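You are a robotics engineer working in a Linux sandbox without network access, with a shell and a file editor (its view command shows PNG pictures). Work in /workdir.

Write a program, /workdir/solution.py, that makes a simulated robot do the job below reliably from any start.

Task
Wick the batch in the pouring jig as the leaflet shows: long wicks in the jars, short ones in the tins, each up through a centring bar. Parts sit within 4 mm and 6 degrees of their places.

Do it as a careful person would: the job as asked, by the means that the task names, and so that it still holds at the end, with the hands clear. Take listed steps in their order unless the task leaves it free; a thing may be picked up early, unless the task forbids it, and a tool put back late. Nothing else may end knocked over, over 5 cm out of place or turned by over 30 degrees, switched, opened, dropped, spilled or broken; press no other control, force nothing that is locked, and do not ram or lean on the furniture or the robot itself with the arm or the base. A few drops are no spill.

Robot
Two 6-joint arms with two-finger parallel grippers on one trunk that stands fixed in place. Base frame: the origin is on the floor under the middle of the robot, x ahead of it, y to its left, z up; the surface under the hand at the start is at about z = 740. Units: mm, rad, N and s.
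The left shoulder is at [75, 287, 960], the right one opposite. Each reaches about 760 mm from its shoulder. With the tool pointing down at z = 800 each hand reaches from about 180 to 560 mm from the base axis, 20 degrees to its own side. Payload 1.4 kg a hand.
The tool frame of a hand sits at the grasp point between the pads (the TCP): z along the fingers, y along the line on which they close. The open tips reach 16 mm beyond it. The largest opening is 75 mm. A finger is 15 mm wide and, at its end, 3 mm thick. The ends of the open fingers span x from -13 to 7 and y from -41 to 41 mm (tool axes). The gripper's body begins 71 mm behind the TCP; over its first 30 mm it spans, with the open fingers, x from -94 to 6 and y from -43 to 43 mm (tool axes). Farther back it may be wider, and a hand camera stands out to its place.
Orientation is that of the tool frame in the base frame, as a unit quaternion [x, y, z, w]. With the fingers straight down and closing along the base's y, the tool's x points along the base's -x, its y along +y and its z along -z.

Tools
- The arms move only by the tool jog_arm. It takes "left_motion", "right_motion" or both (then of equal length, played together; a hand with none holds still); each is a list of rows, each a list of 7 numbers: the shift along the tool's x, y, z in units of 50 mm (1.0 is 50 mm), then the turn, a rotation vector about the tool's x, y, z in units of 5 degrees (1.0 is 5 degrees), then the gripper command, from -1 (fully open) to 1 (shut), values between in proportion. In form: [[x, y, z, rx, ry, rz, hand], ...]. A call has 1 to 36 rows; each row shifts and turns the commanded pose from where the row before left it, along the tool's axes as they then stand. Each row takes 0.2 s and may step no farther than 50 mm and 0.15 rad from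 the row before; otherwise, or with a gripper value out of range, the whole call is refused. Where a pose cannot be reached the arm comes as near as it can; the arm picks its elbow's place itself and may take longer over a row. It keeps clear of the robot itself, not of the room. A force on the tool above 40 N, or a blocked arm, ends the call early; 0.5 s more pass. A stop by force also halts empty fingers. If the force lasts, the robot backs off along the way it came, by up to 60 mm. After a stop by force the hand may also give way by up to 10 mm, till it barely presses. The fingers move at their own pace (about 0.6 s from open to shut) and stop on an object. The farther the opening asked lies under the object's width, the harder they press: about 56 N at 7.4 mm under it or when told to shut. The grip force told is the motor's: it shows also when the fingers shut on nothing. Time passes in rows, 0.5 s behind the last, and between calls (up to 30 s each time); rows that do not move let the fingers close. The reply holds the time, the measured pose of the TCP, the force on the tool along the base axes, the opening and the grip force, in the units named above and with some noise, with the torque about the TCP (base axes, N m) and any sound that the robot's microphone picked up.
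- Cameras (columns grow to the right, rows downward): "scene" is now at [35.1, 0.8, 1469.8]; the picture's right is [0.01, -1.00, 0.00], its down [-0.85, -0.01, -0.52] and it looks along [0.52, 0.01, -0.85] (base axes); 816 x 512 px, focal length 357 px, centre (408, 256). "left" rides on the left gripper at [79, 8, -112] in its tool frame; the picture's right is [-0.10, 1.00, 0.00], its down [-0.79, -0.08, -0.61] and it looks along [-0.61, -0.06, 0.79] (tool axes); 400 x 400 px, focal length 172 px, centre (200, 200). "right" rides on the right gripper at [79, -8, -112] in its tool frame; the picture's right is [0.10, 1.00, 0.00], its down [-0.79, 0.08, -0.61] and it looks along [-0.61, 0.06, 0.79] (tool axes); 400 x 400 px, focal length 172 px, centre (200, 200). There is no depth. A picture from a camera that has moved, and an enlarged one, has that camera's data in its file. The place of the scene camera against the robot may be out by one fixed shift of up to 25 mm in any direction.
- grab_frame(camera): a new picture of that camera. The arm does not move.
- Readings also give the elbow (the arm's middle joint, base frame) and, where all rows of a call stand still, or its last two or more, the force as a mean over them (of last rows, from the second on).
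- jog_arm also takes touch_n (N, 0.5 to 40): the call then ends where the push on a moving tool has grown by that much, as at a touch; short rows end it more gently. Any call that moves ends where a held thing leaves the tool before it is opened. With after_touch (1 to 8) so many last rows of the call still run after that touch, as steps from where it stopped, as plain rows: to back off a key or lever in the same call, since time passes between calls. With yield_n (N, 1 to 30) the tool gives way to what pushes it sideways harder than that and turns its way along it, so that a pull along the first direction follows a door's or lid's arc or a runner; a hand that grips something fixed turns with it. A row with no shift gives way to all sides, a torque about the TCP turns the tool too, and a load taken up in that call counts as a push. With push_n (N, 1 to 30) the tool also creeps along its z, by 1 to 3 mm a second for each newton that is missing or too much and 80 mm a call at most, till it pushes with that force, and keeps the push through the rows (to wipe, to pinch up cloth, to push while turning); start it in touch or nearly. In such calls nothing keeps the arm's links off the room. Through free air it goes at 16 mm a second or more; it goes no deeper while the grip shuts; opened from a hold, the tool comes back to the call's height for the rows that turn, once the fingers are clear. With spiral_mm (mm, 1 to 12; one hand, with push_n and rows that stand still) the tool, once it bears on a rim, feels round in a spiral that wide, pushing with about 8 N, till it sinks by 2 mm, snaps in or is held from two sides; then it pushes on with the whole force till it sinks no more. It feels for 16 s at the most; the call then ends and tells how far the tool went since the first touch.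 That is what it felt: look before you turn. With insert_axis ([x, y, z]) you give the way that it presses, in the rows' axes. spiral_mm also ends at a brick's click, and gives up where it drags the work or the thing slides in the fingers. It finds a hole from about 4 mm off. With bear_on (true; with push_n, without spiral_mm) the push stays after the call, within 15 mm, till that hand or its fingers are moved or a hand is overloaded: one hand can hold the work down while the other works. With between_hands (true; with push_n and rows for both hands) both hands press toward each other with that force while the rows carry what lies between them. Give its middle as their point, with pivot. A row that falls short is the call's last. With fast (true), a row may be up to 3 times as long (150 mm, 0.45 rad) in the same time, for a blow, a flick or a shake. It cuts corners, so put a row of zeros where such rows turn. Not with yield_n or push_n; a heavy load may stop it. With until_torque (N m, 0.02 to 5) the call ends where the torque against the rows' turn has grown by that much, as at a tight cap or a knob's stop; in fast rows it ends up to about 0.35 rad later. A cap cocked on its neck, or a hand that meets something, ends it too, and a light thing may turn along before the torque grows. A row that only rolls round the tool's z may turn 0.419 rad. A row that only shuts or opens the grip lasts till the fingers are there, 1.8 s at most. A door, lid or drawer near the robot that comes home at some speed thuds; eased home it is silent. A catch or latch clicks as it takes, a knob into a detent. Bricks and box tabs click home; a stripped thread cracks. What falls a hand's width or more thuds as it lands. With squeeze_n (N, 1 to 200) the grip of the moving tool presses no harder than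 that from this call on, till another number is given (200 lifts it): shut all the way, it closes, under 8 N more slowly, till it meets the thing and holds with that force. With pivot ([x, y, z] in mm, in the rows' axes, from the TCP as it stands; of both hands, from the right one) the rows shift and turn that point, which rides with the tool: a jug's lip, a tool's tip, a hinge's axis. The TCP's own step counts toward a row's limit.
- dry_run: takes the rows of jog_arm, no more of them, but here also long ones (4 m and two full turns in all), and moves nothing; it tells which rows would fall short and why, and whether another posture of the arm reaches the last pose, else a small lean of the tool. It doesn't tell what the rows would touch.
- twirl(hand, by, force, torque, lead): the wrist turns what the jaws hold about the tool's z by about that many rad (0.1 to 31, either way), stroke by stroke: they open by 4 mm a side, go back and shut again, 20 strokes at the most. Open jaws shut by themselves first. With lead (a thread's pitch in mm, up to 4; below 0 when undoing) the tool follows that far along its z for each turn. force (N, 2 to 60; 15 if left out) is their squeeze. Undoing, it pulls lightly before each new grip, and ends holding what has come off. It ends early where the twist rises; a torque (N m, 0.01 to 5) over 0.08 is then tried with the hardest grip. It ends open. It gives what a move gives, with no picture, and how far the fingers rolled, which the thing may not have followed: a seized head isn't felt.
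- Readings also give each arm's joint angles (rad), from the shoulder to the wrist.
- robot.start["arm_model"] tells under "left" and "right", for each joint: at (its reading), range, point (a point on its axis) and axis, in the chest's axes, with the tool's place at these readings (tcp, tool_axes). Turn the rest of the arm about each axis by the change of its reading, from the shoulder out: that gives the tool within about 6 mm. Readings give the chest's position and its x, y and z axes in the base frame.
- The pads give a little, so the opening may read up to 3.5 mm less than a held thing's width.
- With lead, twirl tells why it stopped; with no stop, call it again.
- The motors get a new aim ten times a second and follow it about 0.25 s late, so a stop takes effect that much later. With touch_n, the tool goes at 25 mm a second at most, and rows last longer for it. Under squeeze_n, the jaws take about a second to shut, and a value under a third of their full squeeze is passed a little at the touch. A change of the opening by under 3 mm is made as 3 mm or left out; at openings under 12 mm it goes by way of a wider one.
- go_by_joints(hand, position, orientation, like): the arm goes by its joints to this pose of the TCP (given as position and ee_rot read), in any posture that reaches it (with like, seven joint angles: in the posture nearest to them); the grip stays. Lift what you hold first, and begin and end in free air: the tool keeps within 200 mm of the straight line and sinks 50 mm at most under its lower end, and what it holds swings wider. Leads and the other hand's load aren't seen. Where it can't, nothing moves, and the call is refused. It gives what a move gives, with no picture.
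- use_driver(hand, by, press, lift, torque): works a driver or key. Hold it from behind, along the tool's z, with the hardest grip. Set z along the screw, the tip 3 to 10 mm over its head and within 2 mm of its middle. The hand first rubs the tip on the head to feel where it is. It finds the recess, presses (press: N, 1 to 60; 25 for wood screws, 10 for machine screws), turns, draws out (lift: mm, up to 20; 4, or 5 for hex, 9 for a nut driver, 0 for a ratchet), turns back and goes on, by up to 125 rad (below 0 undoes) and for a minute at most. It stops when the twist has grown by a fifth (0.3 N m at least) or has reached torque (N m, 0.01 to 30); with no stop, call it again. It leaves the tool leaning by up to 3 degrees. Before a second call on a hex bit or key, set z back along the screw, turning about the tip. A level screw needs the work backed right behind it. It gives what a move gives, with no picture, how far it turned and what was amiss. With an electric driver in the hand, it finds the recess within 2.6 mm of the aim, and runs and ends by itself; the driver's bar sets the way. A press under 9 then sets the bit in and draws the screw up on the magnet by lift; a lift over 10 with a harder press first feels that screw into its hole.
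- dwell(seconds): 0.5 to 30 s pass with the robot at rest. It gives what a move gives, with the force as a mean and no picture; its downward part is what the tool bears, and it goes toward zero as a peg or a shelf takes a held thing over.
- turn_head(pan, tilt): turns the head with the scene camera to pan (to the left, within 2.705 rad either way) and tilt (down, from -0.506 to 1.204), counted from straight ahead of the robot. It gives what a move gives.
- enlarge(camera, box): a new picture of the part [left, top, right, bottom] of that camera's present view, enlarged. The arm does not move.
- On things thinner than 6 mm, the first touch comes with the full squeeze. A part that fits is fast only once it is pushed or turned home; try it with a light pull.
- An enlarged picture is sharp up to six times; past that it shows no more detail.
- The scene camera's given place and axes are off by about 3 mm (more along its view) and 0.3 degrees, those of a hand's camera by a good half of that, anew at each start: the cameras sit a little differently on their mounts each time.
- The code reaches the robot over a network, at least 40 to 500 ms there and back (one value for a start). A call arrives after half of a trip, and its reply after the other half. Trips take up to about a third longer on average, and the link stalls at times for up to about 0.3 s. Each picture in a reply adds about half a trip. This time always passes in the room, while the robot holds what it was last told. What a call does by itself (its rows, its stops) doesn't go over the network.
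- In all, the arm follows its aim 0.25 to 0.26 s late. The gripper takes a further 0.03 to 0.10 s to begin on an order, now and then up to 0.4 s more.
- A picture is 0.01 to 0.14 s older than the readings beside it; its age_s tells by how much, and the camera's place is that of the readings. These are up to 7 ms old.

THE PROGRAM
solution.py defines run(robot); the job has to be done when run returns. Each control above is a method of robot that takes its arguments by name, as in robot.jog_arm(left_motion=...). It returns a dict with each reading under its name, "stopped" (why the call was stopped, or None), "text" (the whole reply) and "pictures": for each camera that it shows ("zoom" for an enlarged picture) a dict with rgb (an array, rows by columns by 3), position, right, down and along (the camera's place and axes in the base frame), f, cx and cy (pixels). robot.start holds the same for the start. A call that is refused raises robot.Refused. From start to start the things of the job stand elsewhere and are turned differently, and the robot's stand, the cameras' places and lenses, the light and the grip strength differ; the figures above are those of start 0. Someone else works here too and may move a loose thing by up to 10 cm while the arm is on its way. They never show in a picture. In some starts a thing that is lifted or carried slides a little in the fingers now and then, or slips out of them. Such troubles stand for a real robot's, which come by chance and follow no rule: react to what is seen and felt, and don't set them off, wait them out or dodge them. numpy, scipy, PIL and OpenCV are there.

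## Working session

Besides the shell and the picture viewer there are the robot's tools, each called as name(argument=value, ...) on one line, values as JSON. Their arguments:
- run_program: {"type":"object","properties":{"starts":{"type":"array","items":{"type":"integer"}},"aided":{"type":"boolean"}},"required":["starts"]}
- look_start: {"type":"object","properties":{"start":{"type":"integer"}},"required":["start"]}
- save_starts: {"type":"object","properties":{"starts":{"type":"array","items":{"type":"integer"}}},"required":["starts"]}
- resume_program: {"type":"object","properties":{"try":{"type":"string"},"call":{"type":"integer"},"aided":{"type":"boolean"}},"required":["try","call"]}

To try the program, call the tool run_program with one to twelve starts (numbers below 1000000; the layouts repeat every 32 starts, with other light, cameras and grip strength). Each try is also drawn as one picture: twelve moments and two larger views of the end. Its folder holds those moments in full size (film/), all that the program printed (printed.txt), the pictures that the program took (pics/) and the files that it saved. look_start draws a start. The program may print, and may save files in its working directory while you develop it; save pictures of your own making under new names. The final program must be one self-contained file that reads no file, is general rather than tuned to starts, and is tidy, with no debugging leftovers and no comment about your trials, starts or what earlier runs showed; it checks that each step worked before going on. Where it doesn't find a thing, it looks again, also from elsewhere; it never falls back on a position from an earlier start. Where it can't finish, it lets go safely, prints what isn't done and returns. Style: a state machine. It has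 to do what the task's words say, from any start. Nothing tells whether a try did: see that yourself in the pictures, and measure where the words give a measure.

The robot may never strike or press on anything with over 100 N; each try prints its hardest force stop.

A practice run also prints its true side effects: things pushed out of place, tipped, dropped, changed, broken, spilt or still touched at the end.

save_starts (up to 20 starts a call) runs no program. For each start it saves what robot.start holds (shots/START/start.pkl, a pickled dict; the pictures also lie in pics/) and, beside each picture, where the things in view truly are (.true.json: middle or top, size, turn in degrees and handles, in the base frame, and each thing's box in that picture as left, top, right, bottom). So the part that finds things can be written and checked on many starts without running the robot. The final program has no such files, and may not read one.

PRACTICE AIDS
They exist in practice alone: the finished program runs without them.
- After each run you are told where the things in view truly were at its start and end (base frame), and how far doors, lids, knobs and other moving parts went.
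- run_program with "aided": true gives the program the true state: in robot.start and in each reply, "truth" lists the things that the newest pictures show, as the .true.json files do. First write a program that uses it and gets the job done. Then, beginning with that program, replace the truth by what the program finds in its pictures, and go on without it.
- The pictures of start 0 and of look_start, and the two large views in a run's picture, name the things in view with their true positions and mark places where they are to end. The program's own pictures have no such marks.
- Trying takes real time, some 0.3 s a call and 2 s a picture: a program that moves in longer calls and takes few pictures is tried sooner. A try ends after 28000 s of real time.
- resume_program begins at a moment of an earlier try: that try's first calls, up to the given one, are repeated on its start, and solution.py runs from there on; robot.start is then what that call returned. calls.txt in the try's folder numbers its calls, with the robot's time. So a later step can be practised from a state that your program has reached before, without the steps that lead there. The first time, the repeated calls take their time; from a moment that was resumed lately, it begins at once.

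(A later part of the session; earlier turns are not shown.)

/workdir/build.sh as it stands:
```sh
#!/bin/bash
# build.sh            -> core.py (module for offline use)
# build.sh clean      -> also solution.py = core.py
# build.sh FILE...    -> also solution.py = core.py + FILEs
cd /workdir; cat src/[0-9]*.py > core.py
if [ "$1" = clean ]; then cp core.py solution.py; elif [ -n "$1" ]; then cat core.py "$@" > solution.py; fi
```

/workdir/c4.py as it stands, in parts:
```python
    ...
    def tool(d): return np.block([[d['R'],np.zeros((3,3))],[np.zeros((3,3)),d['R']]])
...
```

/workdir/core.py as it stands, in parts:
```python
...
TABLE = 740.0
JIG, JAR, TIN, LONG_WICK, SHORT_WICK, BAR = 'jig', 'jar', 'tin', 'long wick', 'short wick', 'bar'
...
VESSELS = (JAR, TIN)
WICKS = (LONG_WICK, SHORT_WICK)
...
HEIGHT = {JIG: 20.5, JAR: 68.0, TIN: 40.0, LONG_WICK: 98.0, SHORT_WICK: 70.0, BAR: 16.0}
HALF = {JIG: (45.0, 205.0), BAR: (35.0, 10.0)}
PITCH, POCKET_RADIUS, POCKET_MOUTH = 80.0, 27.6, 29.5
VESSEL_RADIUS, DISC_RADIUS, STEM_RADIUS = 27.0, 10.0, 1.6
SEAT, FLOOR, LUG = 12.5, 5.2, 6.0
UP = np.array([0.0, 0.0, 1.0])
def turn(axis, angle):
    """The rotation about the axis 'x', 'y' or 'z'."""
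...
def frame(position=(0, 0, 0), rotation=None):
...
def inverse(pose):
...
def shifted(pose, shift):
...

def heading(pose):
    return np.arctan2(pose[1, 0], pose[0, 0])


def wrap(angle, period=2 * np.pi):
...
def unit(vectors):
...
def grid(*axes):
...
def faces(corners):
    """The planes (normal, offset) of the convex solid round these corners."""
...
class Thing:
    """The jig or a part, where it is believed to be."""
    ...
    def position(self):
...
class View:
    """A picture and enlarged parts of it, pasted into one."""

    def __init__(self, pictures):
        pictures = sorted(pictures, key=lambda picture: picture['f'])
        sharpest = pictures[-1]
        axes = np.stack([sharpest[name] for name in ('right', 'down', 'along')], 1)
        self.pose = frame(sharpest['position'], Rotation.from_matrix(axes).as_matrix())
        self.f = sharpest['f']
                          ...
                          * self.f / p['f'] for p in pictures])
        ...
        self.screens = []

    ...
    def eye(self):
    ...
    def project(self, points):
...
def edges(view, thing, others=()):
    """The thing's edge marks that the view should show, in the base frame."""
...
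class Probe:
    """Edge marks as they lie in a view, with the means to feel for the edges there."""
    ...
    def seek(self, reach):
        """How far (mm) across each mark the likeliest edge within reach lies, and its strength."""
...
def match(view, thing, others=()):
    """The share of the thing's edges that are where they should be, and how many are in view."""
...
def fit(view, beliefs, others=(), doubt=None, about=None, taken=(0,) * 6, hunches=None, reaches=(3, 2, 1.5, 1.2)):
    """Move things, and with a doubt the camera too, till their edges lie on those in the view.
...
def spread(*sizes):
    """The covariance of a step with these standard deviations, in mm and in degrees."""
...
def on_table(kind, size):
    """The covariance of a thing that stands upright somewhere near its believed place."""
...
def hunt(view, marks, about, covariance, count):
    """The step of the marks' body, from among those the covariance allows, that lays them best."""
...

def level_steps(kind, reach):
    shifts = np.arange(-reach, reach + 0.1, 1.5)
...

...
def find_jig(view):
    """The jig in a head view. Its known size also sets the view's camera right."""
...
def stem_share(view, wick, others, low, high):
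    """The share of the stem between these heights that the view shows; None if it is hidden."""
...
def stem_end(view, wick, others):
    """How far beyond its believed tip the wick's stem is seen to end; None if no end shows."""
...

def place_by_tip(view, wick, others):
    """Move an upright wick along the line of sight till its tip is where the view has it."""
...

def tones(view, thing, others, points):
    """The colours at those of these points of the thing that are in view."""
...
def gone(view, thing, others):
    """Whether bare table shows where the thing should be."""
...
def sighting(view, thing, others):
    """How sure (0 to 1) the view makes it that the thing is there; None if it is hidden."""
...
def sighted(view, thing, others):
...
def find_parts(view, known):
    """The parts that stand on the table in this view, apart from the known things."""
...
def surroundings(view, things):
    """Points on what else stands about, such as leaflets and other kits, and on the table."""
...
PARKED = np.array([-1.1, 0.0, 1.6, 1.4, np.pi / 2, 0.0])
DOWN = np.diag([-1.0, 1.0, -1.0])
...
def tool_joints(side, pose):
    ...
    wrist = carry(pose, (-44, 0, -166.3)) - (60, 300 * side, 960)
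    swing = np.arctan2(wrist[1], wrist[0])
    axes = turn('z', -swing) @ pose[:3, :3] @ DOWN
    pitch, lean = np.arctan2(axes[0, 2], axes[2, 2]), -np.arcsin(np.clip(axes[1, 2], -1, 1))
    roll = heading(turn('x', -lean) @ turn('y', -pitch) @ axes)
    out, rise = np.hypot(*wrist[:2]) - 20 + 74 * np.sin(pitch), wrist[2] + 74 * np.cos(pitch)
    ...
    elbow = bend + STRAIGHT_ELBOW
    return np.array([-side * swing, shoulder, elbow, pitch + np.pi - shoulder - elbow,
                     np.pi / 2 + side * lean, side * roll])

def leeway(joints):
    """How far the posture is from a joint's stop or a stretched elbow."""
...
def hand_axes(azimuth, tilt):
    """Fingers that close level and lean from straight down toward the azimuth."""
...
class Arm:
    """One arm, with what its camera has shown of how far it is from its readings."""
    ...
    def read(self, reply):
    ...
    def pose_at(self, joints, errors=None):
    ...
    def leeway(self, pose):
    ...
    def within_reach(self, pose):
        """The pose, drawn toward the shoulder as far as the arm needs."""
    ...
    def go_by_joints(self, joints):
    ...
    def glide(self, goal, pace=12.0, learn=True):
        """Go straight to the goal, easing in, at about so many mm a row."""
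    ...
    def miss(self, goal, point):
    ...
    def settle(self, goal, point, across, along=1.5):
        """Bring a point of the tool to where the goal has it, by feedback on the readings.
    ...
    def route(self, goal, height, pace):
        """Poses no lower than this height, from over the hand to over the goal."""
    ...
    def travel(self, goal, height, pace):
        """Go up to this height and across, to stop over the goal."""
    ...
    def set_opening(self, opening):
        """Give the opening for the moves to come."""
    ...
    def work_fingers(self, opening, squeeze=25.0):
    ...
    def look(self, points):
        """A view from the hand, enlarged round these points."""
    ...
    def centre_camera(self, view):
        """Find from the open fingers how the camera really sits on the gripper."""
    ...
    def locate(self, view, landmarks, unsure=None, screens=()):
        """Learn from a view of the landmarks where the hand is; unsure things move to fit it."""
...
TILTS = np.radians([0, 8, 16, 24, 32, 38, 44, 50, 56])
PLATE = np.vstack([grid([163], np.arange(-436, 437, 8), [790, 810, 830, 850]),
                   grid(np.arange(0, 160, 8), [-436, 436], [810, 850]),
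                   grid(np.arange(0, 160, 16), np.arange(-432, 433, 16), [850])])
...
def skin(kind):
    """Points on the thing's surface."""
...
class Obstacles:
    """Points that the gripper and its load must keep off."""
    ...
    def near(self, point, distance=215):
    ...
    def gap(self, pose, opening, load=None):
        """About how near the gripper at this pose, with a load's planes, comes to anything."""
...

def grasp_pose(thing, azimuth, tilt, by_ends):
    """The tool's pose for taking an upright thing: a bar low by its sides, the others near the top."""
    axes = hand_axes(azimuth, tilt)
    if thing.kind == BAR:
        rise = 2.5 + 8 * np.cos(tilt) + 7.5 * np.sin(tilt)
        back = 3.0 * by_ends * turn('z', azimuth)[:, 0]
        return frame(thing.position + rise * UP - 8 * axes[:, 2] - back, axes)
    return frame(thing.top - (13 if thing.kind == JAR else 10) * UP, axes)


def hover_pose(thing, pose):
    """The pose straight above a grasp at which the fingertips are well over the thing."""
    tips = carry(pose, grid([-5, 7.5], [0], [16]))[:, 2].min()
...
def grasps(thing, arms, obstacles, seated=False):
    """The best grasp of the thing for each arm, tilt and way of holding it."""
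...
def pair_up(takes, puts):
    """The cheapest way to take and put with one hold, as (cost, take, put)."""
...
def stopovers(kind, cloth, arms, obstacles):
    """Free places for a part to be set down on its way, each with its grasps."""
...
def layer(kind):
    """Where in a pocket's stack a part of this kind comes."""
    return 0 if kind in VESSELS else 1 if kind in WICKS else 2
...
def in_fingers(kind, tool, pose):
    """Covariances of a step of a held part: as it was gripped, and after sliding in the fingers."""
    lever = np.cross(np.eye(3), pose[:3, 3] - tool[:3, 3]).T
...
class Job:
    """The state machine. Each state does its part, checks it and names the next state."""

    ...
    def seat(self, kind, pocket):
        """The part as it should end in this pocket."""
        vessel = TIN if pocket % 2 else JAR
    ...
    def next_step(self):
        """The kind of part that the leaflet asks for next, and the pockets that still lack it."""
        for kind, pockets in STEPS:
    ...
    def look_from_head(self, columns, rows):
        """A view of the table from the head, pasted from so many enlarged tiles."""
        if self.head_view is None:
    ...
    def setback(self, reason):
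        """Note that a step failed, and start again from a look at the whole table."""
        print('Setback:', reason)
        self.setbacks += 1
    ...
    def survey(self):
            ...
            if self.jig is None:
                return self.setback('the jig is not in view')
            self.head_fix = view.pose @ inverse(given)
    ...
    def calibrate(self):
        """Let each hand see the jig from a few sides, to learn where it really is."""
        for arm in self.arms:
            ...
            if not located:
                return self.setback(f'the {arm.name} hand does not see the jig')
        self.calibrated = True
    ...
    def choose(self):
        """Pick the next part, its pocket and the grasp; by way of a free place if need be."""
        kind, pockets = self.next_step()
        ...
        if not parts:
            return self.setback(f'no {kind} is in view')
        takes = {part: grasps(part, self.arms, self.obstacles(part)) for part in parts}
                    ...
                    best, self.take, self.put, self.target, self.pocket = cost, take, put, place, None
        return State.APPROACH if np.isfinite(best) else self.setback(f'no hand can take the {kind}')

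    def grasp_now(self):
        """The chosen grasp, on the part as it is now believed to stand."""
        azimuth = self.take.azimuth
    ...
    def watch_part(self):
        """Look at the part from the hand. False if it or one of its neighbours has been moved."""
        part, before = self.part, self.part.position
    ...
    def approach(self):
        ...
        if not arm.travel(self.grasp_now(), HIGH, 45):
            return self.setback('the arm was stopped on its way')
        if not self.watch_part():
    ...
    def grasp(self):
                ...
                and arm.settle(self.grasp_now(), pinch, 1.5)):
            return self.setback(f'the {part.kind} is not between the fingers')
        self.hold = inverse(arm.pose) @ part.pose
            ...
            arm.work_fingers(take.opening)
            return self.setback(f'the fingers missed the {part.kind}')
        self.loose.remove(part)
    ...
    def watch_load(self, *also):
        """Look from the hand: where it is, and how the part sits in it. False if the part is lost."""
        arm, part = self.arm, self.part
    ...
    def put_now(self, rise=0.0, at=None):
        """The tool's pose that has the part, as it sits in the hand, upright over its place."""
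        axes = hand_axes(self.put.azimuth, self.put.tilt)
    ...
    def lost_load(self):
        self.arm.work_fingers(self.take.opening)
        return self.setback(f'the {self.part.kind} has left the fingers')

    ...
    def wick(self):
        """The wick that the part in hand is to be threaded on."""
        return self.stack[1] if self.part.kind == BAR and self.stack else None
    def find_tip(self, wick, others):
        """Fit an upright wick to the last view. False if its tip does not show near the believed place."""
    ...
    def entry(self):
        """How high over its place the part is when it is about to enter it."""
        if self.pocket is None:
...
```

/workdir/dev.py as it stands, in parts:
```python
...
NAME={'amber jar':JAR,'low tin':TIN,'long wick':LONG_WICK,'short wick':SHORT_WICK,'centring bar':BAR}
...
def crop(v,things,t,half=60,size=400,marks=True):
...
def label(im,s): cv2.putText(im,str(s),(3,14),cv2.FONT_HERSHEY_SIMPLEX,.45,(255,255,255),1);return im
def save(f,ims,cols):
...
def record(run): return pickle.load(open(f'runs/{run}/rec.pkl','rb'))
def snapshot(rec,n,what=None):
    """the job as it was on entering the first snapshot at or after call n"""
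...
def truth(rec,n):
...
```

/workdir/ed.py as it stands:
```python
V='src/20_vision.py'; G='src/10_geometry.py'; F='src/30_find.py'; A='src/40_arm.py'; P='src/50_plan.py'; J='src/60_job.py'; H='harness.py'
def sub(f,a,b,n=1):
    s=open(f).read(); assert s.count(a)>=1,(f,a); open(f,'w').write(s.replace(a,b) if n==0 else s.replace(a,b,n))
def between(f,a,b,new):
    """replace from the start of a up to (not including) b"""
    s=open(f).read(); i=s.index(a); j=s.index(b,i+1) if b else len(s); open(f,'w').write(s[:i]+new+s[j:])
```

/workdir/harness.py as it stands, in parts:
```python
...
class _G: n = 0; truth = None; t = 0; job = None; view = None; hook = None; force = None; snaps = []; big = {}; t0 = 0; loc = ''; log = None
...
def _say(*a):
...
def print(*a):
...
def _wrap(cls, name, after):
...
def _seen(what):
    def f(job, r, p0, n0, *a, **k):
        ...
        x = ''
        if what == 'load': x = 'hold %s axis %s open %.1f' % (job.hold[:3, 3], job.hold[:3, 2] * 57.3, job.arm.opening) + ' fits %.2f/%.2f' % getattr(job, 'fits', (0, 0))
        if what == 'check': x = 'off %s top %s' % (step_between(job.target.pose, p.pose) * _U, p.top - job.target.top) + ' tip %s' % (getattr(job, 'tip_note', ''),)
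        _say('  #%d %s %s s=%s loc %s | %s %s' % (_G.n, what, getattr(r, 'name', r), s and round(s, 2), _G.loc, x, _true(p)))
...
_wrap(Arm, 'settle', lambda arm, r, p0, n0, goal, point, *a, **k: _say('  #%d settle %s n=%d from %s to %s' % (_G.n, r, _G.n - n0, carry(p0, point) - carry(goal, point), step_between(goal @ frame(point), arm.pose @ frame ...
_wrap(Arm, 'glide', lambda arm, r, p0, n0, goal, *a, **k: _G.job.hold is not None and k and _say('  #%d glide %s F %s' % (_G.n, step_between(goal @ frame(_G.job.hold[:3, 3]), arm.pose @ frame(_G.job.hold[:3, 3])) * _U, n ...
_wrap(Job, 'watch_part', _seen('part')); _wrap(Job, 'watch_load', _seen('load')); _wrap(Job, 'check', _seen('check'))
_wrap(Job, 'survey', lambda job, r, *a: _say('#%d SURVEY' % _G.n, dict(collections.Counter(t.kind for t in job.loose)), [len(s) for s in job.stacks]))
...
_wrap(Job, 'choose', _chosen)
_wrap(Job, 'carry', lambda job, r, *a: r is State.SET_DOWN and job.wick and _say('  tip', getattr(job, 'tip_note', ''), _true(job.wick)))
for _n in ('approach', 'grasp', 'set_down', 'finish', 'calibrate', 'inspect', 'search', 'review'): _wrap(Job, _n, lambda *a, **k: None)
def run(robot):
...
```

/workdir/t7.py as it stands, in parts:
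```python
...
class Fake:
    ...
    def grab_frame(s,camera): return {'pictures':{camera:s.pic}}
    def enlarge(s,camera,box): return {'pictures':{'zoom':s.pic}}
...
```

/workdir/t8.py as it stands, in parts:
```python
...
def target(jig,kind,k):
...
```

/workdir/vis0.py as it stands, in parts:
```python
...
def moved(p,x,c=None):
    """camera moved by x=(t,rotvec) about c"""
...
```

```bash
cd /workdir; cp -r src src_v14b; python - <<'EOF'
from ed import *
# geometry
sub(G,'''def heading(pose):''','''def swing(start, end):
    """The least rotation that takes one unit vector to the other."""
    axis = np.cross(start, end)
    return cv2.Rodrigues(unit(axis) * np.arctan2(np.linalg.norm(axis), start @ end))[0]


def lean(pose):
    return np.arccos(np.clip(pose[2, 2], -1, 1))


def heading(pose):''')
sub(A,'''    swing = np.arctan2(wrist[1], wrist[0])
    axes = turn('z', -swing) @ pose[:3, :3] @ DOWN
    pitch, lean = np.arctan2(axes[0, 2], axes[2, 2]), -np.arcsin(np.clip(axes[1, 2], -1, 1))
    roll = heading(turn('x', -lean) @ turn('y', -pitch) @ axes)''','''    bearing = np.arctan2(wrist[1], wrist[0])
    axes = turn('z', -bearing) @ pose[:3, :3] @ DOWN
    pitch, cant = np.arctan2(axes[0, 2], axes[2, 2]), -np.arcsin(np.clip(axes[1, 2], -1, 1))
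    roll = heading(turn('x', -cant) @ turn('y', -pitch) @ axes)''')
sub(A,'''np.array([-side * swing, shoulder, elbow, pitch + np.pi - shoulder - elbow,
                     np.pi / 2 + side * lean, side * roll])''','''np.array([-side * bearing, shoulder, elbow, pitch + np.pi - shoulder - elbow,
                     np.pi / 2 + side * cant, side * roll])''')
# vision
sub(V,'''def level_steps(kind, reach):''','''def refit(view, thing, others, near, far):
    """Fit a thing within the covariance near, or within far where that is clearly better. True if so."""
    start, fits = thing.pose, []
    for covariance in (near, far):
        thing.pose = start
        hunch = hunt(view, edges(view, thing, others), thing.position, covariance, 600)
        fit(view, {thing: covariance}, others, hunches={thing: hunch}, reaches=(2, 1.5, 1.2, 1.2))
        fits.append((match(view, thing, others)[0], thing.pose))
    farther = fits[1][0] > max(fits[0][0] + 0.15, 0.6)
    thing.pose, thing.fits = fits[farther][1], (fits[0][0], fits[1][0])
    return farther


def level_steps(kind, reach):''')
between(F,'def place_by_tip','def tones','''def find_tip(view, wick, others):
    """Fit a wick that stands in a vessel, and lean it till its tip is where the view has it."""
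    refit(view, wick, others, spread(1.2, 1.2, 0, 1, 1, 0), spread(1.5, 1.5, 0, 4, 4, 0))
    beyond = stem_end(view, wick, others)
    if beyond is None or abs(beyond) > 8:
        return False
    ray = carry(wick.pose, (HEIGHT[wick.kind] + beyond) * UP) - view.eye
    tip = view.eye + ray * (wick.top[2] - view.eye[2]) / ray[2]
    wick.pose = frame(wick.position, swing(UP, unit(tip - wick.position)))
    return True


''')
between(P,'def grasp_pose','def hover_pose','''def grasp_pose(thing, azimuth, tilt, by_ends):
    """The tool's pose for taking a thing: a bar low by its sides, the others near the top."""
    axes = hand_axes(azimuth, tilt)
    if thing.kind == BAR:
        rise = 2.5 + 8 * np.cos(tilt) + 7.5 * np.sin(tilt)
        point = rise * UP - 8 * axes[:, 2] - 3.0 * by_ends * turn('z', azimuth)[:, 0]
    else:
        point = (HEIGHT[thing.kind] - (13 if thing.kind == JAR else 10)) * UP
    return frame(thing.position, swing(UP, thing.pose[:3, 2])) @ frame(point, axes)


''')
EOF
cat > src/60_job.py <<'EOF'
# --------------------------------------------------------------------------------------
# The job
# --------------------------------------------------------------------------------------

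STEPS = ((TIN, (1, 3)), (JAR, (0, 2, 4)), (SHORT_WICK, (1, 3)), (LONG_WICK, (0, 2, 4)),
         (BAR, (1, 3)), (BAR, (0, 2, 4)))
HIGH = TABLE + 155
DETOUR = 25.0
THREAD_AIMS = (-0.5, -3.0, 2.2, -0.5, -5.0)
MOST_PICKS, MOST_SETBACKS = 40, 12


def layer(kind):
    """Where in a pocket's stack a part of this kind comes."""
    return 0 if kind in VESSELS else 1 if kind in WICKS else 2


def width(kind, by_ends):
    return 2 * (VESSEL_RADIUS if kind in VESSELS else STEM_RADIUS if kind in WICKS else HALF[BAR][not by_ends])


def in_fingers(kind, tool, pose):
    """Covariances of a step of a held part: as it was gripped, and after sliding in the fingers."""
    lever = np.cross(np.eye(3), pose[:3, 3] - tool[:3, 3]).T
    to_step = np.block([[np.eye(3), lever], [np.zeros((3, 3)), np.eye(3)]]) @ np.kron(np.eye(2), tool[:3, :3])
    firm = spread(0.3, 0.4, 0.1, 0.7, 1.0, 0) if kind in WICKS else spread(0.6, 0.6, 0.4, 0.7, 1.0, 1.0)
    return (to_step @ firm @ to_step.T,
            to_step @ spread(2, 0.8, 2, 2, 7, 2) @ to_step.T + spread(0, 0, 5, 0, 0, 0))


def sits_well(part, seat):
    """Whether the part is in its seat, with something to spare. A wick is centred later by its bar."""
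    off = np.linalg.norm(part.position + part.top - seat.position - seat.top) / 2
    askew = abs(wrap(heading(part.pose) - heading(seat.pose), np.pi)) * (part.kind == BAR)
    if part.kind in WICKS:
        return lean(part.pose) < np.radians(9)
    return off < 3.5 and max(lean(part.pose), askew) < np.radians(4.5)


class State(enum.Enum):
    SURVEY, CALIBRATE, CHOOSE, APPROACH, GRASP, CARRY, THREAD, SET_DOWN, CHECK, FINISH, DONE = range(11)


class Job:
    """The state machine. Each state does its part, checks it and names the next state."""

    def __init__(self, robot):
        self.robot = robot
        self.arms = [Arm(robot, 'left'), Arm(robot, 'right')]
        self.jig, self.loose, self.stacks, self.astray = None, [], [[] for _ in range(5)], {}
        self.head_fix, self.head_view = frame(), None
        self.around, self.cloth = np.zeros((0, 3)), np.zeros((0, 3))
        self.calibrated, self.picks, self.setbacks, self.tries = False, 0, 0, 0
        self.part = self.take = self.put = self.target = self.pocket = self.hold = self.firm_hold = None

    def run(self):
        state = State.SURVEY
        while state is not State.DONE:
            try:
                state = getattr(self, state.name.lower())()
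            except self.robot.Refused as refusal:
                state = State.DONE if state is State.FINISH else self.setback(f'a call was refused: {refusal}')
        for kind, pockets in STEPS:
            for pocket in self.lacking(kind, pockets):
                print(f'Not done: pocket {pocket + 1} has no {kind} in place')

    # What is known of the table

    @property
    def things(self):
        return [self.jig, *self.loose, *itertools.chain(*self.stacks)]

    @property
    def arm(self):
        return self.take.arm

    @property
    def stack(self):
        return [] if self.pocket is None else self.stacks[self.pocket]

    @property
    def wick(self):
        """The wick that the part in hand is to be threaded on."""
        return self.stack[1] if self.part.kind == BAR and self.stack else None

    def obstacles(self, *apart_from):
        shift = np.mean([arm.errors[12:15] for arm in self.arms], 0)
        return Obstacles([thing for thing in self.things if thing not in apart_from],
                         np.vstack([self.around, PLATE + shift]))

    def seat(self, kind, pocket):
        """The part as it should end in this pocket."""
        vessel = TIN if pocket % 2 else JAR
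        height = SEAT + (0, FLOOR, HEIGHT[vessel] - LUG)[layer(kind)]
        return Thing(kind, self.jig.pose @ frame([0, PITCH * (2 - pocket), height]))

    def lacking(self, kind, pockets):
        return [pocket for pocket in pockets if len(self.stacks[pocket]) <= layer(kind)]

    def next_step(self):
        """The kind of part that the leaflet asks for next, and the pockets that still lack it."""
        for kind, pockets in STEPS:
            if self.lacking(kind, pockets):
                return kind, self.lacking(kind, pockets)
        return None, []

    # Looking

    def look_from_head(self, columns, rows):
        """A view of the table from the head, pasted from so many enlarged tiles."""
        if self.head_view is None:
            self.robot.turn_head(pan=0.0, tilt=1.0)
            self.head_view = View([self.robot.grab_frame(camera='scene')['pictures']['scene']])
        pixels = self.head_view.project(grid([175, 730], [-570, 530], [TABLE, TABLE + 100]))
        low, high = np.maximum(pixels.min(0), 0), np.minimum(pixels.max(0), self.head_view.grain.shape[::-1])
        size = (high - low - 6) / (columns, rows)
        tiles = [self.robot.enlarge(camera='scene', box=np.r_[corner, corner + size + 6].tolist())['pictures']['zoom']
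                 for corner in low + size * grid(range(columns), range(rows))]
        view = View(tiles)
        view.pose = self.head_fix @ view.pose
        return view

    def watch_part(self, close=True):
        """Look at the part from the hand. False if it or one of its neighbours has been moved."""
        part, before = self.part, self.part.position
        view = self.arm.look(carry(part.pose, skin(part.kind)))
        belief = spread(2, 2, 2, 3, 3, 3 * (part.kind == BAR)) if part in self.astray else on_table(part.kind, 3)
        return (self.arm.locate(view, self.things, {part: belief}) and np.linalg.norm(part.position - before) < 9
                and (sighting(view, part, self.things) or 0.0) > (0.55 if close else 0.4)
                and not any(gone(view, thing, self.things) for thing in self.loose))

    def watch_load(self, *also):
        """Look from the hand: where it is, and how the part sits in it. False if the part is lost."""
        arm, part = self.arm, self.part
        part.pose = arm.pose @ self.hold
        view = arm.look(np.vstack([carry(thing.pose, skin(thing.kind)) for thing in (part, *also)]))
        arm.locate(view, self.things, screens=[part])
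        part.pose = arm.pose @ self.firm_hold
        if refit(view, part, self.things, *in_fingers(part.kind, arm.pose, part.pose)):
            self.firm_hold = inverse(arm.pose) @ part.pose
        self.hold = inverse(arm.pose) @ part.pose
        return self.gripping()

    def watch_placed(self):
        """Look from the hand at the part that it has set down. False if the part doesn't show there."""
        arm, part = self.arm, self.part
        part.pose = self.target.pose
        view = arm.look(carry(part.pose, skin(part.kind)))
        arm.locate(view, self.things, screens=[part])
        if self.pocket is None:
            refit(view, part, self.things, on_table(part.kind, 2), on_table(part.kind, 8))
        elif part.kind in WICKS:
            return find_tip(view, part, self.things)
        else:
            yaw = 3 * (part.kind == BAR)
            refit(view, part, self.things, spread(1, 1, 1, 1, 1, yaw), spread(4, 4, 4, 6, 6, 2 * yaw))
        if self.wick:
            self.wick.pose = frame(self.wick.position, swing(UP, unit(part.top - self.wick.position)))
            top = HEIGHT[self.wick.kind]
            self.tip_note = stem_share(view, self.wick, [*self.things, part], top - 22, top - 3)
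            if (self.tip_note or 0.0) < 0.5:
                return False
        return sighted(view, part, self.things)

    def vantages(self, arm, point):
        """Poses of the hand over this point, with its camera at different sides."""
        now = heading(arm.pose @ frame(rotation=DOWN))
        for side in np.radians([70, -70, 140, -140, 30, -30]):
            poses = (frame(np.r_[point[:2], HIGH], hand_axes(now + side, tilt)) for tilt in TILTS[:5])
            yield from itertools.islice((pose for pose in poses if arm.leeway(pose) > 0.05), 1)

    # Moving

    def park(self, arm):
        if arm.aim is not None and not arm.parked:
            arm.travel(arm.pose_at(PARKED), HIGH, 45)
        if arm.aim is None or not arm.parked:
            arm.go_by_joints(PARKED)

    def grasp_now(self):
        """The chosen grasp, on the part as it is now believed to stand."""
        azimuth = self.take.azimuth
        if self.part.kind == BAR:
            azimuth += wrap(heading(self.part.pose) - azimuth, np.pi / 2)
        return grasp_pose(self.part, azimuth, self.take.tilt, self.take.by_ends)

    def gripping(self):
        wanted = width(self.part.kind, self.take.by_ends)
        return max(wanted - 4, 0.7) < self.arm.opening < wanted + 2.5

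    def entry(self):
        """How high over its place the part is when it is about to enter it."""
        if self.pocket is None:
            return 0.0
        below = self.stack[-1] if self.stack else self.jig
        return below.top[2] - self.target.position[2] - LUG * (self.part.kind == BAR)

    def put_now(self, rise=0.0, at=None):
        """The tool's pose that has the part, as it sits in the hand, upright over its place."""
        axes = hand_axes(self.put.azimuth, self.put.tilt)
        axes = swing(axes @ self.hold[:3, 2], UP) @ axes
        if self.part.kind == BAR:
            axes = turn('z', wrap(heading(self.target.pose) - heading(axes @ self.hold[:3, :3]), np.pi)) @ axes
        place = self.target.position if at is None else np.r_[at[:2], self.target.position[2]]
        return frame(place + rise * UP - axes @ self.hold[:3, 3], axes)

    def lower(self, rise, slack, pace, at=None):
        """Let the part down to this height over its place. False if it stays higher than the slack allows."""
        goal = self.put_now(rise, at)
        return self.arm.glide(goal, pace, learn=False) and self.arm.miss(goal, self.hold[:3, 3])[2] > -slack

    # When a step fails

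    def setback(self, reason):
        """Start again from a look at the whole table; a part in hand is dealt with first."""
        if self.hold is not None:
            if self.gripping() and self.tries < len(THREAD_AIMS) + 3:
                return self.try_again(reason)
            reason = reason if self.gripping() else f'the {self.part.kind} has left the fingers'
            self.let_go(self.take.opening)
        print('Setback:', reason)
        self.setbacks += 1
        return State.SURVEY if self.setbacks < MOST_SETBACKS else State.FINISH

    def try_again(self, reason):
        """Bring the part in hand to its place anew, and after some tries to a free place instead."""
        print('Trying again:', reason)
        self.tries += 1
        if self.tries == len(THREAD_AIMS):
            self.put_aside()
        return State.CARRY

    def put_aside(self):
        key = (self.arm.name, self.take.tilt, self.take.by_ends)
        places = stopovers(self.part.kind, self.cloth, [self.arm], self.obstacles())
        places = [(place, there[key]) for place, there in places if key in there]
        if places:
            self.target, self.put = min(places, key=lambda entry: entry[1].cost)
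            self.pocket = None

    def let_go(self, opening):
        self.hold, self.part.pinched = None, False
        self.arm.work_fingers(opening)

    # States

    def survey(self):
        for arm in self.arms:
            self.park(arm)
        view = self.look_from_head(3, 2)
        if self.jig is None:
            given = view.pose
            self.jig = find_jig(view)
            if self.jig is None:
                return self.setback('the jig is not in view')
            self.head_fix = view.pose @ inverse(given)
        self.loose = list(self.astray)
        self.loose += find_parts(view, self.things)
        if not self.calibrated:
            self.around, self.cloth = surroundings(view, self.things)
        return State.CHOOSE if self.calibrated else State.CALIBRATE

    def calibrate(self):
        """Let each hand see the jig from a few sides, to learn where it really is."""
        for arm in self.arms:
            located = 0
            for back, aside, azimuth, tilt in ((50, 70, -20, 0), (70, 20, -50, 28), (30, 120, 15, 22), (60, 60, -75, 5)):
                x, y = self.jig.position[:2] + (-back, arm.side * aside)
                axes = hand_axes(np.radians(arm.side * azimuth), np.radians(tilt))
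                pose = arm.within_reach(frame([x, y, HIGH + 25], axes))
                if arm.leeway(pose) > 0.05 and arm.travel(pose, HIGH + 25, 45):
                    view = arm.look(carry(arm.pose, grid([0], [-50, 50], [-20, 20])))
                    if arm.mount is arm.given_mount:
                        arm.centre_camera(view)
                    located += arm.locate(view, self.things)
            self.park(arm)
            if not located:
                return self.setback(f'the {arm.name} hand does not see the jig')
        self.calibrated = True
        return State.CHOOSE

    def choose(self):
        """Pick the next part, its pocket and the grasp; by way of a free place if need be."""
        kind, pockets = self.next_step()
        if kind is None or self.picks == MOST_PICKS:
            return State.FINISH
        parts = [part for part in self.loose if part.kind == kind]
        for part, pocket in self.astray.items():
            kind, parts, pockets = part.kind, [part], [pocket]
        if not parts:
            return self.setback(f'no {kind} is in view')
        takes = {part: grasps(part, self.arms, self.obstacles(part)) for part in parts}
        puts = {pocket: grasps(self.seat(kind, pocket), self.arms,
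                               self.obstacles(*self.astray, *self.stacks[pocket] * (kind == BAR)), True)
                for pocket in pockets}
        ways = [[pair_up(takes[part], puts[pocket]) for pocket in pockets] for part in parts]
        costs = np.array([[way[0] for way in row] for row in ways])
        row, column = min(zip(*linear_sum_assignment(np.minimum(costs, DETOUR))), key=lambda cell: costs[cell])
        self.part, self.pocket = parts[row], pockets[column]
        best, self.take, self.put = ways[row][column]
        self.target = self.seat(kind, self.pocket)
        if best > DETOUR:
            pocket = self.pocket
            for place, there in stopovers(kind, self.cloth, self.arms, self.obstacles(self.part)):
                cost, take, put = pair_up(takes[self.part], there)
                cost += 8 + pair_up(there, puts[pocket])[0]
                if cost < best:
                    best, self.take, self.put, self.target, self.pocket = cost, take, put, place, None
        self.picks += 1
        return State.APPROACH if np.isfinite(best) else self.setback(f'no hand can take the {kind}')

    def approach(self):
        arm = self.arm
        for other in self.arms:
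            if other is not arm:
                self.park(other)
        arm.set_opening(self.take.opening)
        if not arm.travel(self.grasp_now(), HIGH, 45):
            return self.setback('the arm was stopped on its way')
        if not (self.watch_part(close=False) and arm.glide(hover_pose(self.part, self.grasp_now()), 25)
                and self.watch_part()):
            return self.setback(f'the {self.part.kind} or a thing near it is not where it was')
        return State.GRASP

    def grasp(self):
        arm, part, take = self.arm, self.part, self.take
        room = min(take.gap, (take.opening - width(part.kind, take.by_ends)) / 2)
        across, pinch = np.clip(room / 4, 0.6, 1.5), 8 * UP
        over = shifted(hover_pose(part, self.grasp_now()), -12 * UP)
        if not (arm.glide(over, 10) and arm.settle(over, pinch, across, 3)
                and arm.glide(self.grasp_now(), 10, learn=False) and self.watch_part()
                and arm.settle(self.grasp_now(), pinch, 1.5)):
            return self.setback(f'the {part.kind} is not between the fingers')
        hold = inverse(arm.pose) @ part.pose
        hold[1, 3] -= carry(hold, (inverse(part.pose) @ arm.pose)[2, 3] * UP)[1]
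        arm.work_fingers(0, 10.0 if part.kind in WICKS else 25.0)
        if not self.gripping():
            self.let_go(take.opening)
            return self.setback(f'the fingers missed the {part.kind}')
        self.loose.remove(part)
        self.astray.pop(part, None)
        self.hold, self.firm_hold, self.tries, part.pinched = hold, hold, 0, True
        return State.CARRY

    def carry(self):
        """Lift the part and bring it over its place; a bar stops aside, to leave the wick in view."""
        arm, part = self.arm, self.part
        if not (arm.glide(shifted(arm.pose, 25 * UP), 10) and self.watch_load()):
            return self.setback(f'the {part.kind} did not come up')
        obstacles, load = self.obstacles(), faces(carry(self.hold, skin(part.kind)))
        opening, goal = round(arm.opening), self.put_now(self.entry() + 15)
        if self.wick:
            along = self.jig.pose[:3, 1]
            goal = shifted(goal, 28 * along * (-1 if along @ (goal @ arm.mount - goal)[:3, 3] > 0 else 1))
        height = HIGH + HEIGHT[part.kind]
        while height > max(arm.pose[2, 3], goal[2, 3], TABLE) and all(
                obstacles.near(pose[:3, 3]).gap(pose, opening, load) > 15 for pose in arm.route(goal, height - 8, 12)):
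            height -= 8
        if not (arm.travel(goal, height, 25) and self.watch_load(self.target)):
            return self.setback('the arm was stopped on its way')
        if self.wick:
            return State.THREAD
        entry = self.entry()
        if not (arm.glide(self.put_now(entry + 7), 15) and self.watch_load(self.target)
                and arm.settle(self.put_now(entry + 4), self.hold[:3, 3], 2.0 if part.kind in WICKS else 0.7)):
            return self.setback(f'the {part.kind} is not over its place')
        return State.SET_DOWN

    def thread(self):
        """Bring the bar's hole down over the wick's tip. Each new try aims a little nearer or farther."""
        arm, wick = self.arm, self.wick
        seen = Thing(wick.kind, wick.pose)
        found = find_tip(arm.view, seen, [thing for thing in self.things if thing is not wick] + [self.part])
        self.tip_note = found, seen.top - wick.top
        if found:
            wick.pose = seen.pose
        sight = unit((wick.top - (self.put_now() @ arm.mount)[:3, 3]) * [1, 1, 0])
        aim, entry = wick.top + THREAD_AIMS[self.tries % len(THREAD_AIMS)] * sight, self.entry()
        if not (arm.glide(self.put_now(entry + 7, aim), 15) and self.watch_load(self.target)
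                and arm.settle(self.put_now(entry + 4, aim), self.hold[:3, 3], 0.7)):
            return self.setback('the bar is not over the wick')
        if not (self.lower(entry - 5, 3.5, 3, aim) and self.lower(entry - 12, 6, 4, aim)):
            return self.setback('the bar did not go over the wick')
        return State.SET_DOWN

    def set_down(self):
        arm, part = self.arm, self.part
        if self.stack and not (self.lower(10, 8, 8) and self.watch_load(self.target)
                               and arm.settle(self.put_now(7 if self.wick else 5), self.hold[:3, 3], 0.7, 2.0)):
            return self.setback(f'the {part.kind} was caught on its way down')
        if not self.lower(-2.0, 6, 3):
            return self.setback(f'the {part.kind} did not come down into its place')
        self.let_go(self.put.opening)
        return State.CHECK

    def check(self):
        """Draw the hand back and see that the part is where it should be, from other sides if need be."""
        arm, part = self.arm, self.part
        arm.glide(hover_pose(max([self.target, *self.stack], key=lambda thing: thing.top[2]), arm.pose), 10)
        vantages = itertools.islice(self.vantages(arm, self.target.position), 3)
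        seen = self.watch_placed()
        while not (seen and sits_well(part, self.target) or self.pocket is None and seen):
            pose = next(vantages, None)
            if pose is None:
                break
            seen = arm.travel(pose, HIGH, 45) and self.watch_placed()
        if not seen:
            return self.setback(f'the {part.kind} does not show at its place')
        if self.pocket is not None and sits_well(part, self.target):
            self.stack.append(part)
            return State.CHOOSE
        self.loose.append(part)
        if self.pocket is not None:
            print(f'Trying again: the {part.kind} sits badly')
            self.astray[part] = self.pocket
        return State.CHOOSE

    def finish(self):
        for arm in self.arms:
            self.park(arm)
        self.look_from_head(3, 2)
        return State.DONE


def run(robot):
    Job(robot).run()
EOF
python - <<'EOF'
from ed import *
sub(H,"""x = 'hold %s axis %s open %.1f' % (job.hold[:3, 3], job.hold[:3, 2] * 57.3, job.arm.opening) + ' fits %.2f/%.2f' % getattr(job, 'fits', (0, 0))""","""x = 'hold %s axis %s open %.1f' % (job.hold[:3, 3], job.hold[:3, 2] * 57.3, job.arm.opening) + ' fits %.2f/%.2f' % getattr(p, 'fits', (0, 0))""")
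sub(H,"""+ ' tip %s' % (getattr(job, 'tip_note', ''),)""","""+ ' fits %.2f/%.2f' % getattr(p, 'fits', (0, 0)) + ' tip %s' % (job.wick and getattr(job, 'tip_note', ''),)""")
sub(H,"_wrap(Job, 'check', _seen('check'))","_wrap(Job, 'watch_placed', _seen('check'))")
sub(H,"""_wrap(Job, 'carry', lambda job, r, *a: r is State.SET_DOWN and job.wick and _say(""","""_wrap(Job, 'thread', lambda job, r, *a: job.wick and _say(""")
sub(H,"('approach', 'grasp', 'set_down',","('approach', 'grasp', 'carry', 'check', 'set_down',")
sub(H,"lambda arm, r, p0, n0, goal, *a, **k: _G.job.hold is not None and k and","lambda arm, r, p0, n0, goal, *a, **k: _G.job.hold is not None and 'learn' in k and")
EOF
./build.sh harness.py; python -m pyflakes core.py 2>/dev/null; python -c "import core"
cat > t19.py <<'EOF'
# replay the checks of old runs with the new verdict code
from dev import *
ims=[]
for run in sys.argv[1:]:
    rec=record(run)
    for n,w,b in rec[2]:
        if w!='check': continue
        job,R,_=snapshot(rec,n,w); job.astray={}
        if job.pocket is not None: job.target=job.seat(job.part.kind,job.pocket)
        while R.log[R.n][0]!='grab_frame': job.arm.read(R.log[R.n][2]); R.n+=1
        job.part.pinched=False
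        t=time.time(); ok=job.watch_placed(); t=time.time()-t
        p=job.part; v=job.arm.view
        j=job.jig.position; M=frame([385+50*round((j[0]-385)/50),20+50*round((j[1]-20)/50),740])@inverse(job.jig.pose)
        c=carry(M,(p.position+p.top)/2); L=[q for q in truth(rec,R.n)+truth(rec,R.n-1) if NAME.get(q['name'])==p.kind and np.linalg.norm(c-q['centre'])<25]
        d=L[0]['centre']-c if L else c*np.nan
        print(run,n,p.kind,'seen',ok,'well',sits_well(p,job.target),'fits',np.array(p.fits),'top',p.top-job.target.top,'lean %.1f'%np.degrees(lean(p.pose)),'true-est',d,'tilt',L and L[0]['tilt'],job.wick and job.tip_note,'%.1fs'%t)
        if p.kind not in VESSELS: ims.append(label(crop(v,job.things+[p],p,55,320),'%s %d'%(run,n)))
save('v/m.png',ims,5)
EOF
python t19.py 014_start0 014_start5
```

```text
014_start0 73 tin seen True well True fits [0.87 0.88] top [ 0.06 -0.19  0.57] lean 0.5 true-est [ 0.02  0.33 -0.07] tilt 0 None 0.3s
014_start0 103 tin seen True well True fits [0.88 0.88] top [ 0.09 -0.57  0.94] lean 0.6 true-est [-0.14  1.35 -0.44] tilt 0 None 0.3s
014_start0 132 jar seen True well True fits [0.94 0.92] top [-1.12 -0.15  0.53] lean 0.4 true-est [-0.03  0.01 -0.03] tilt 0 None 0.3s
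014_start0 163 jar seen True well True fits [0.9  0.88] top [-0.84  0.29  0.34] lean 0.1 true-est [-0.23 -0.3   0.16] tilt 0 None 0.3s
014_start0 190 jar seen True well True fits [0.86 0.86] top [0.62 0.25 0.13] lean 0.4 true-est [-0.38 -0.29  0.37] tilt 0 None 0.3s
014_start0 226 short wick seen True well True fits [0.83 0.83] top [ 0.41  1.2  -0.  ] lean 0.2 true-est [ 0.49 -0.31  0.3 ] tilt 0 None 0.3s
014_start0 264 short wick seen True well True fits [0.94 0.94] top [ 1.15 -0.44 -0.01] lean 0.8 true-est [-0.81  1.07  0.3 ] tilt 0 None 0.3s
014_start0 304 long wick seen True well True fits [0.89 0.93] top [ 0.85  0.56 -0.  ] lean 0.2 true-est [0.22 0.31 0.3 ] tilt 0 None 0.3s
014_start0 342 long wick seen True well True fits [1. 1.] top [-1.1   0.64 -0.01] lean 0.6 true-est [ 0.63 -0.4   0.3 ] tilt 1 None 0.3s
014_start0 381 long wick seen True well True fits [1. 1.] top [ 0.68  1.   -0.  ] lean 0.4 true-est [-0.31  0.12  0.3 ] tilt 0 None 0.3s
014_start0 421 bar seen False well True fits [0.95 0.97] top [-1.03  0.26 -0.2 ] lean 0.1 true-est [0.02 0.76 0.7 ] tilt 0 0.0 0.3s
014_start0 469 bar seen False well True fits [0.08 0.12] top [-0.32 -0.3  -0.21] lean 0.2 true-est [nan nan nan] tilt [] 1.0 0.3s
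014_start0 510 bar seen True well False fits [0.8  0.97] top [-0.87  1.01  2.77] lean 5.4 true-est [ 2.16  0.3  -2.3 ] tilt 0 0.75 0.3s
014_start0 553 bar seen False well True fits [0.88 1.  ] top [0.69 1.46 0.66] lean 0.5 true-est [ 0.37  0.58 -0.16] tilt 0 0.4375 0.3s
014_start0 595 bar seen True well True fits [0.96 0.94] top [-0.87 -1.26 -0.28] lean 0.6 true-est [-0.11 -0.82  0.78] tilt 0 1.0 0.3s
014_start5 61 tin seen True well True fits [0.96 0.97] top [-0.78 -0.38  0.32] lean 0.5 true-est [ 0.71 -0.78  0.18] tilt 0 None 0.3s
014_start5 94 tin seen True well True fits [0.85 0.88] top [ 0.11 -0.95  0.54] lean 1.0 true-est [-0.13 -0.39 -0.04] tilt 0 None 0.3s
014_start5 128 jar seen True well True fits [0.8  0.81] top [ 0.46 -0.36  0.7 ] lean 0.3 true-est [-0.51  0.2  -0.2 ] tilt 0 None 0.3s
014_start5 161 jar seen True well True fits [0.86 0.86] top [0.89 0.15 0.54] lean 0.9 true-est [ 0.63  0.81 -0.05] tilt 0 None 0.3s
014_start5 197 jar seen True well True fits [0.8  0.72] top [-0.39 -1.08 -0.41] lean 0.7 true-est [ 0.01 -0.13  0.91] tilt 0 None 0.3s
014_start5 254 short wick seen True well True fits [0.81 0.89] top [ 0.87 -1.25 -0.  ] lean 0.2 true-est [0.21 0.19 0.3 ] tilt 0 None 0.3s
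014_start5 296 short wick seen True well True fits [0.71 0.91] top [ 1.9   2.52 -0.14] lean 3.6 true-est [-1.1  -0.46  1.37] tilt 4 None 0.3s
014_start5 330 long wick seen True well True fits [0.97 0.97] top [ 0.42  0.05 -0.  ] lean 0.1 true-est [ 0.63 -0.09  0.3 ] tilt 0 None 0.4s
014_start5 369 long wick seen True well True fits [0.98 0.98] top [-0.61 -0.75 -0.  ] lean 0.2 true-est [-0.41 -0.43  0.3 ] tilt 0 None 0.3s
014_start5 410 long wick seen True well True fits [1. 1.] top [ 1.84  0.37 -0.01] lean 0.8 true-est [-1.19 -0.39  0.3 ] tilt 0 None 0.3s
014_start5 452 bar seen True well True fits [0.99 0.99] top [0.22 0.45 0.56] lean 0.1 true-est [ 0.78  0.54 -0.06] tilt 0 1.0 0.3s
014_start5 497 bar seen True well True fits [0.98 1.  ] top [0.42 0.17 0.54] lean 0.1 true-est [ 0.58  0.84 -0.04] tilt 0 1.0 0.3s
014_start5 537 bar seen True well False fits [0.74 0.99] top [-1.65 -0.44  2.54] lean 5.4 true-est [ 1.96 -0.25 -2.07] tilt 0 1.0 0.4s
014_start5 574 bar seen False well True fits [0.92 0.9 ] top [-0.02 -0.87  0.78] lean 0.3 true-est [ 0.98  0.84 -0.28] tilt 0 0.0 0.3s
014_start5 615 bar seen False well False fits [0.75 0.95] top [-0.78 -1.61  2.33] lean 5.0 true-est [ 2.06 -0.02 -1.86] tilt 0 0.0 0.3s
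```

View /workdir/v/m.png

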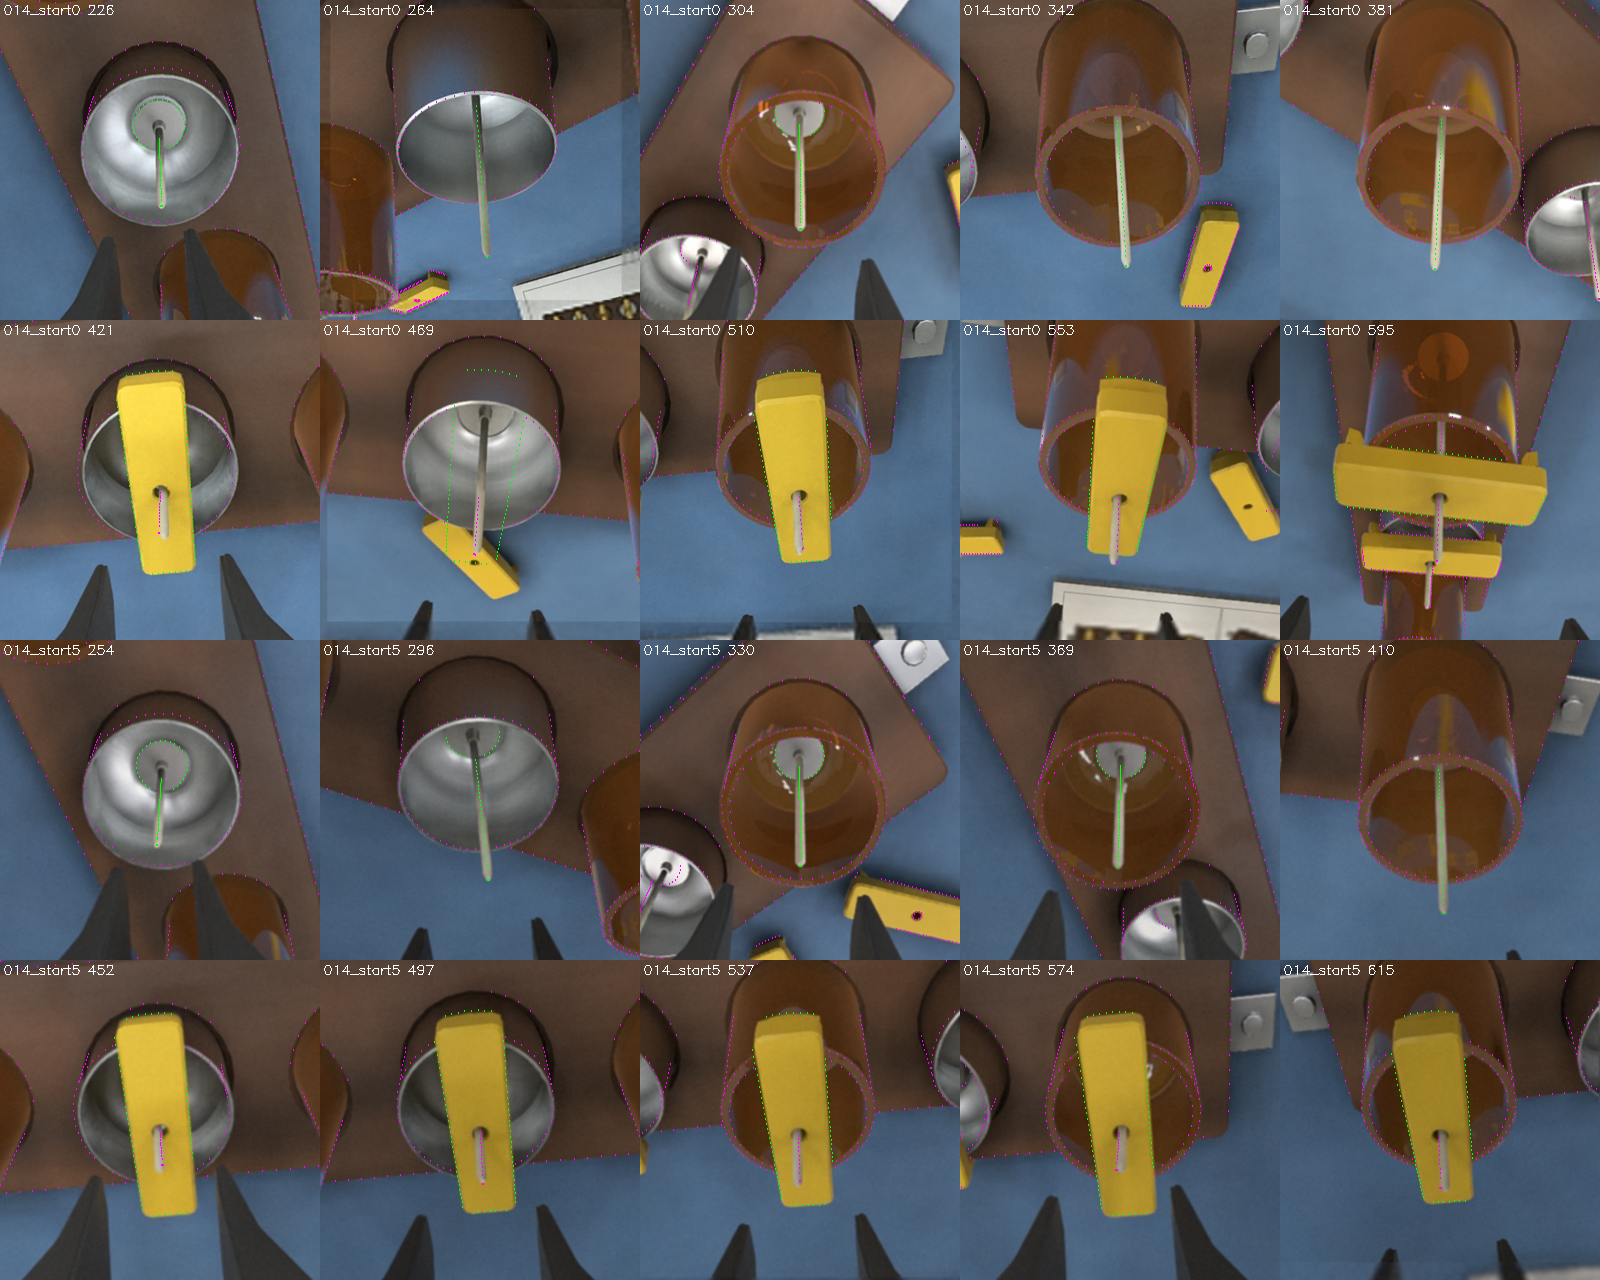

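```bash
cd /workdir; cat > t20.py <<'EOF'
from dev import *
ims=[]
for run,n in (('014_start0',510),('014_start5',537),('014_start5',615),('014_start5',574)):
    rec=record(run)
    job,R,_=snapshot(rec,n,'check'); job.astray={}
    job.target=job.seat(job.part.kind,job.pocket)
    while R.log[R.n][0]!='grab_frame': job.arm.read(R.log[R.n][2]); R.n+=1
    job.part.pinched=False
    ok=job.watch_placed(); p=job.part; v=job.arm.view
    ims.append(label(crop(v,job.things+[p],p,42,500),'%s %d far'%(run,n)))
    p.pose=job.target.pose
    ims.append(label(crop(v,job.things+[p],p,42,500),'nominal'))
    pr=Probe(v,edges(v,p,job.things)); o,s=pr.seek(2.5); L=carry(inverse(p.pose),pr.points)
    for name,m in (('near',L[:,0]*np.sign(carry(inverse(p.pose),v.eye)[0])>28),('far',L[:,0]*np.sign(carry(inverse(p.pose),v.eye)[0])<-34)): print(n,name,o[m].round(1),s[m].round(2))
save('v/m.png',ims[:6],3)
EOF
python t20.py
```

```text
510 near [-0.8 -0.7  1.4  0.7 -0.8 -0.8 -0.9 -1.1 -1.2 -1.3 -1.4 -1.5] [0.33 0.34 0.38 0.29 0.36 0.46 0.41 0.37 0.4  0.41 0.41 0.43]
510 far [0.4 0.6 0.6 0.6 0.7 0.6 0.6] [0.59 0.62 0.6  0.61 0.58 0.6  0.6 ]
537 near [ 1.1  1.  -0.3 -0.2  0.7 -0.1 -0.   0.2  0.2 -0.1  0.8  0.6] [0.29 0.28 0.4  0.26 0.21 0.37 0.33 0.24 0.26 0.32 0.19 0.14]
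537 far [-0.3 -0.3 -0.3 -0.3 -0.3 -0.4 -0.3] [0.49 0.5  0.49 0.5  0.49 0.49 0.48]
615 near [ 1.8  1.8 -1.4 -1.6 -1.2 -1.2 -0.4 -1.  -0.9 -0.7 -0.6 -0.7] [0.42 0.23 0.3  0.27 0.37 0.3  0.12 0.32 0.38 0.38 0.36 0.3 ]
615 far [0.3 0.4 0.4 0.4 0.3 0.3 0.1] [0.48 0.48 0.48 0.5  0.47 0.47 0.46]
574 near [ 0.6  0.7  0.5  0.2 -0.1 -0.1 -0.  -0.   0.3  0.7] [0.24 0.25 0.11 0.15 0.16 0.15 0.13 0.15 0.13 0.1 ]
574 far [0.7 0.8 0.9 0.9 1.  0.9 0.9] [0.49 0.49 0.48 0.49 0.5  0.47 0.47]
```

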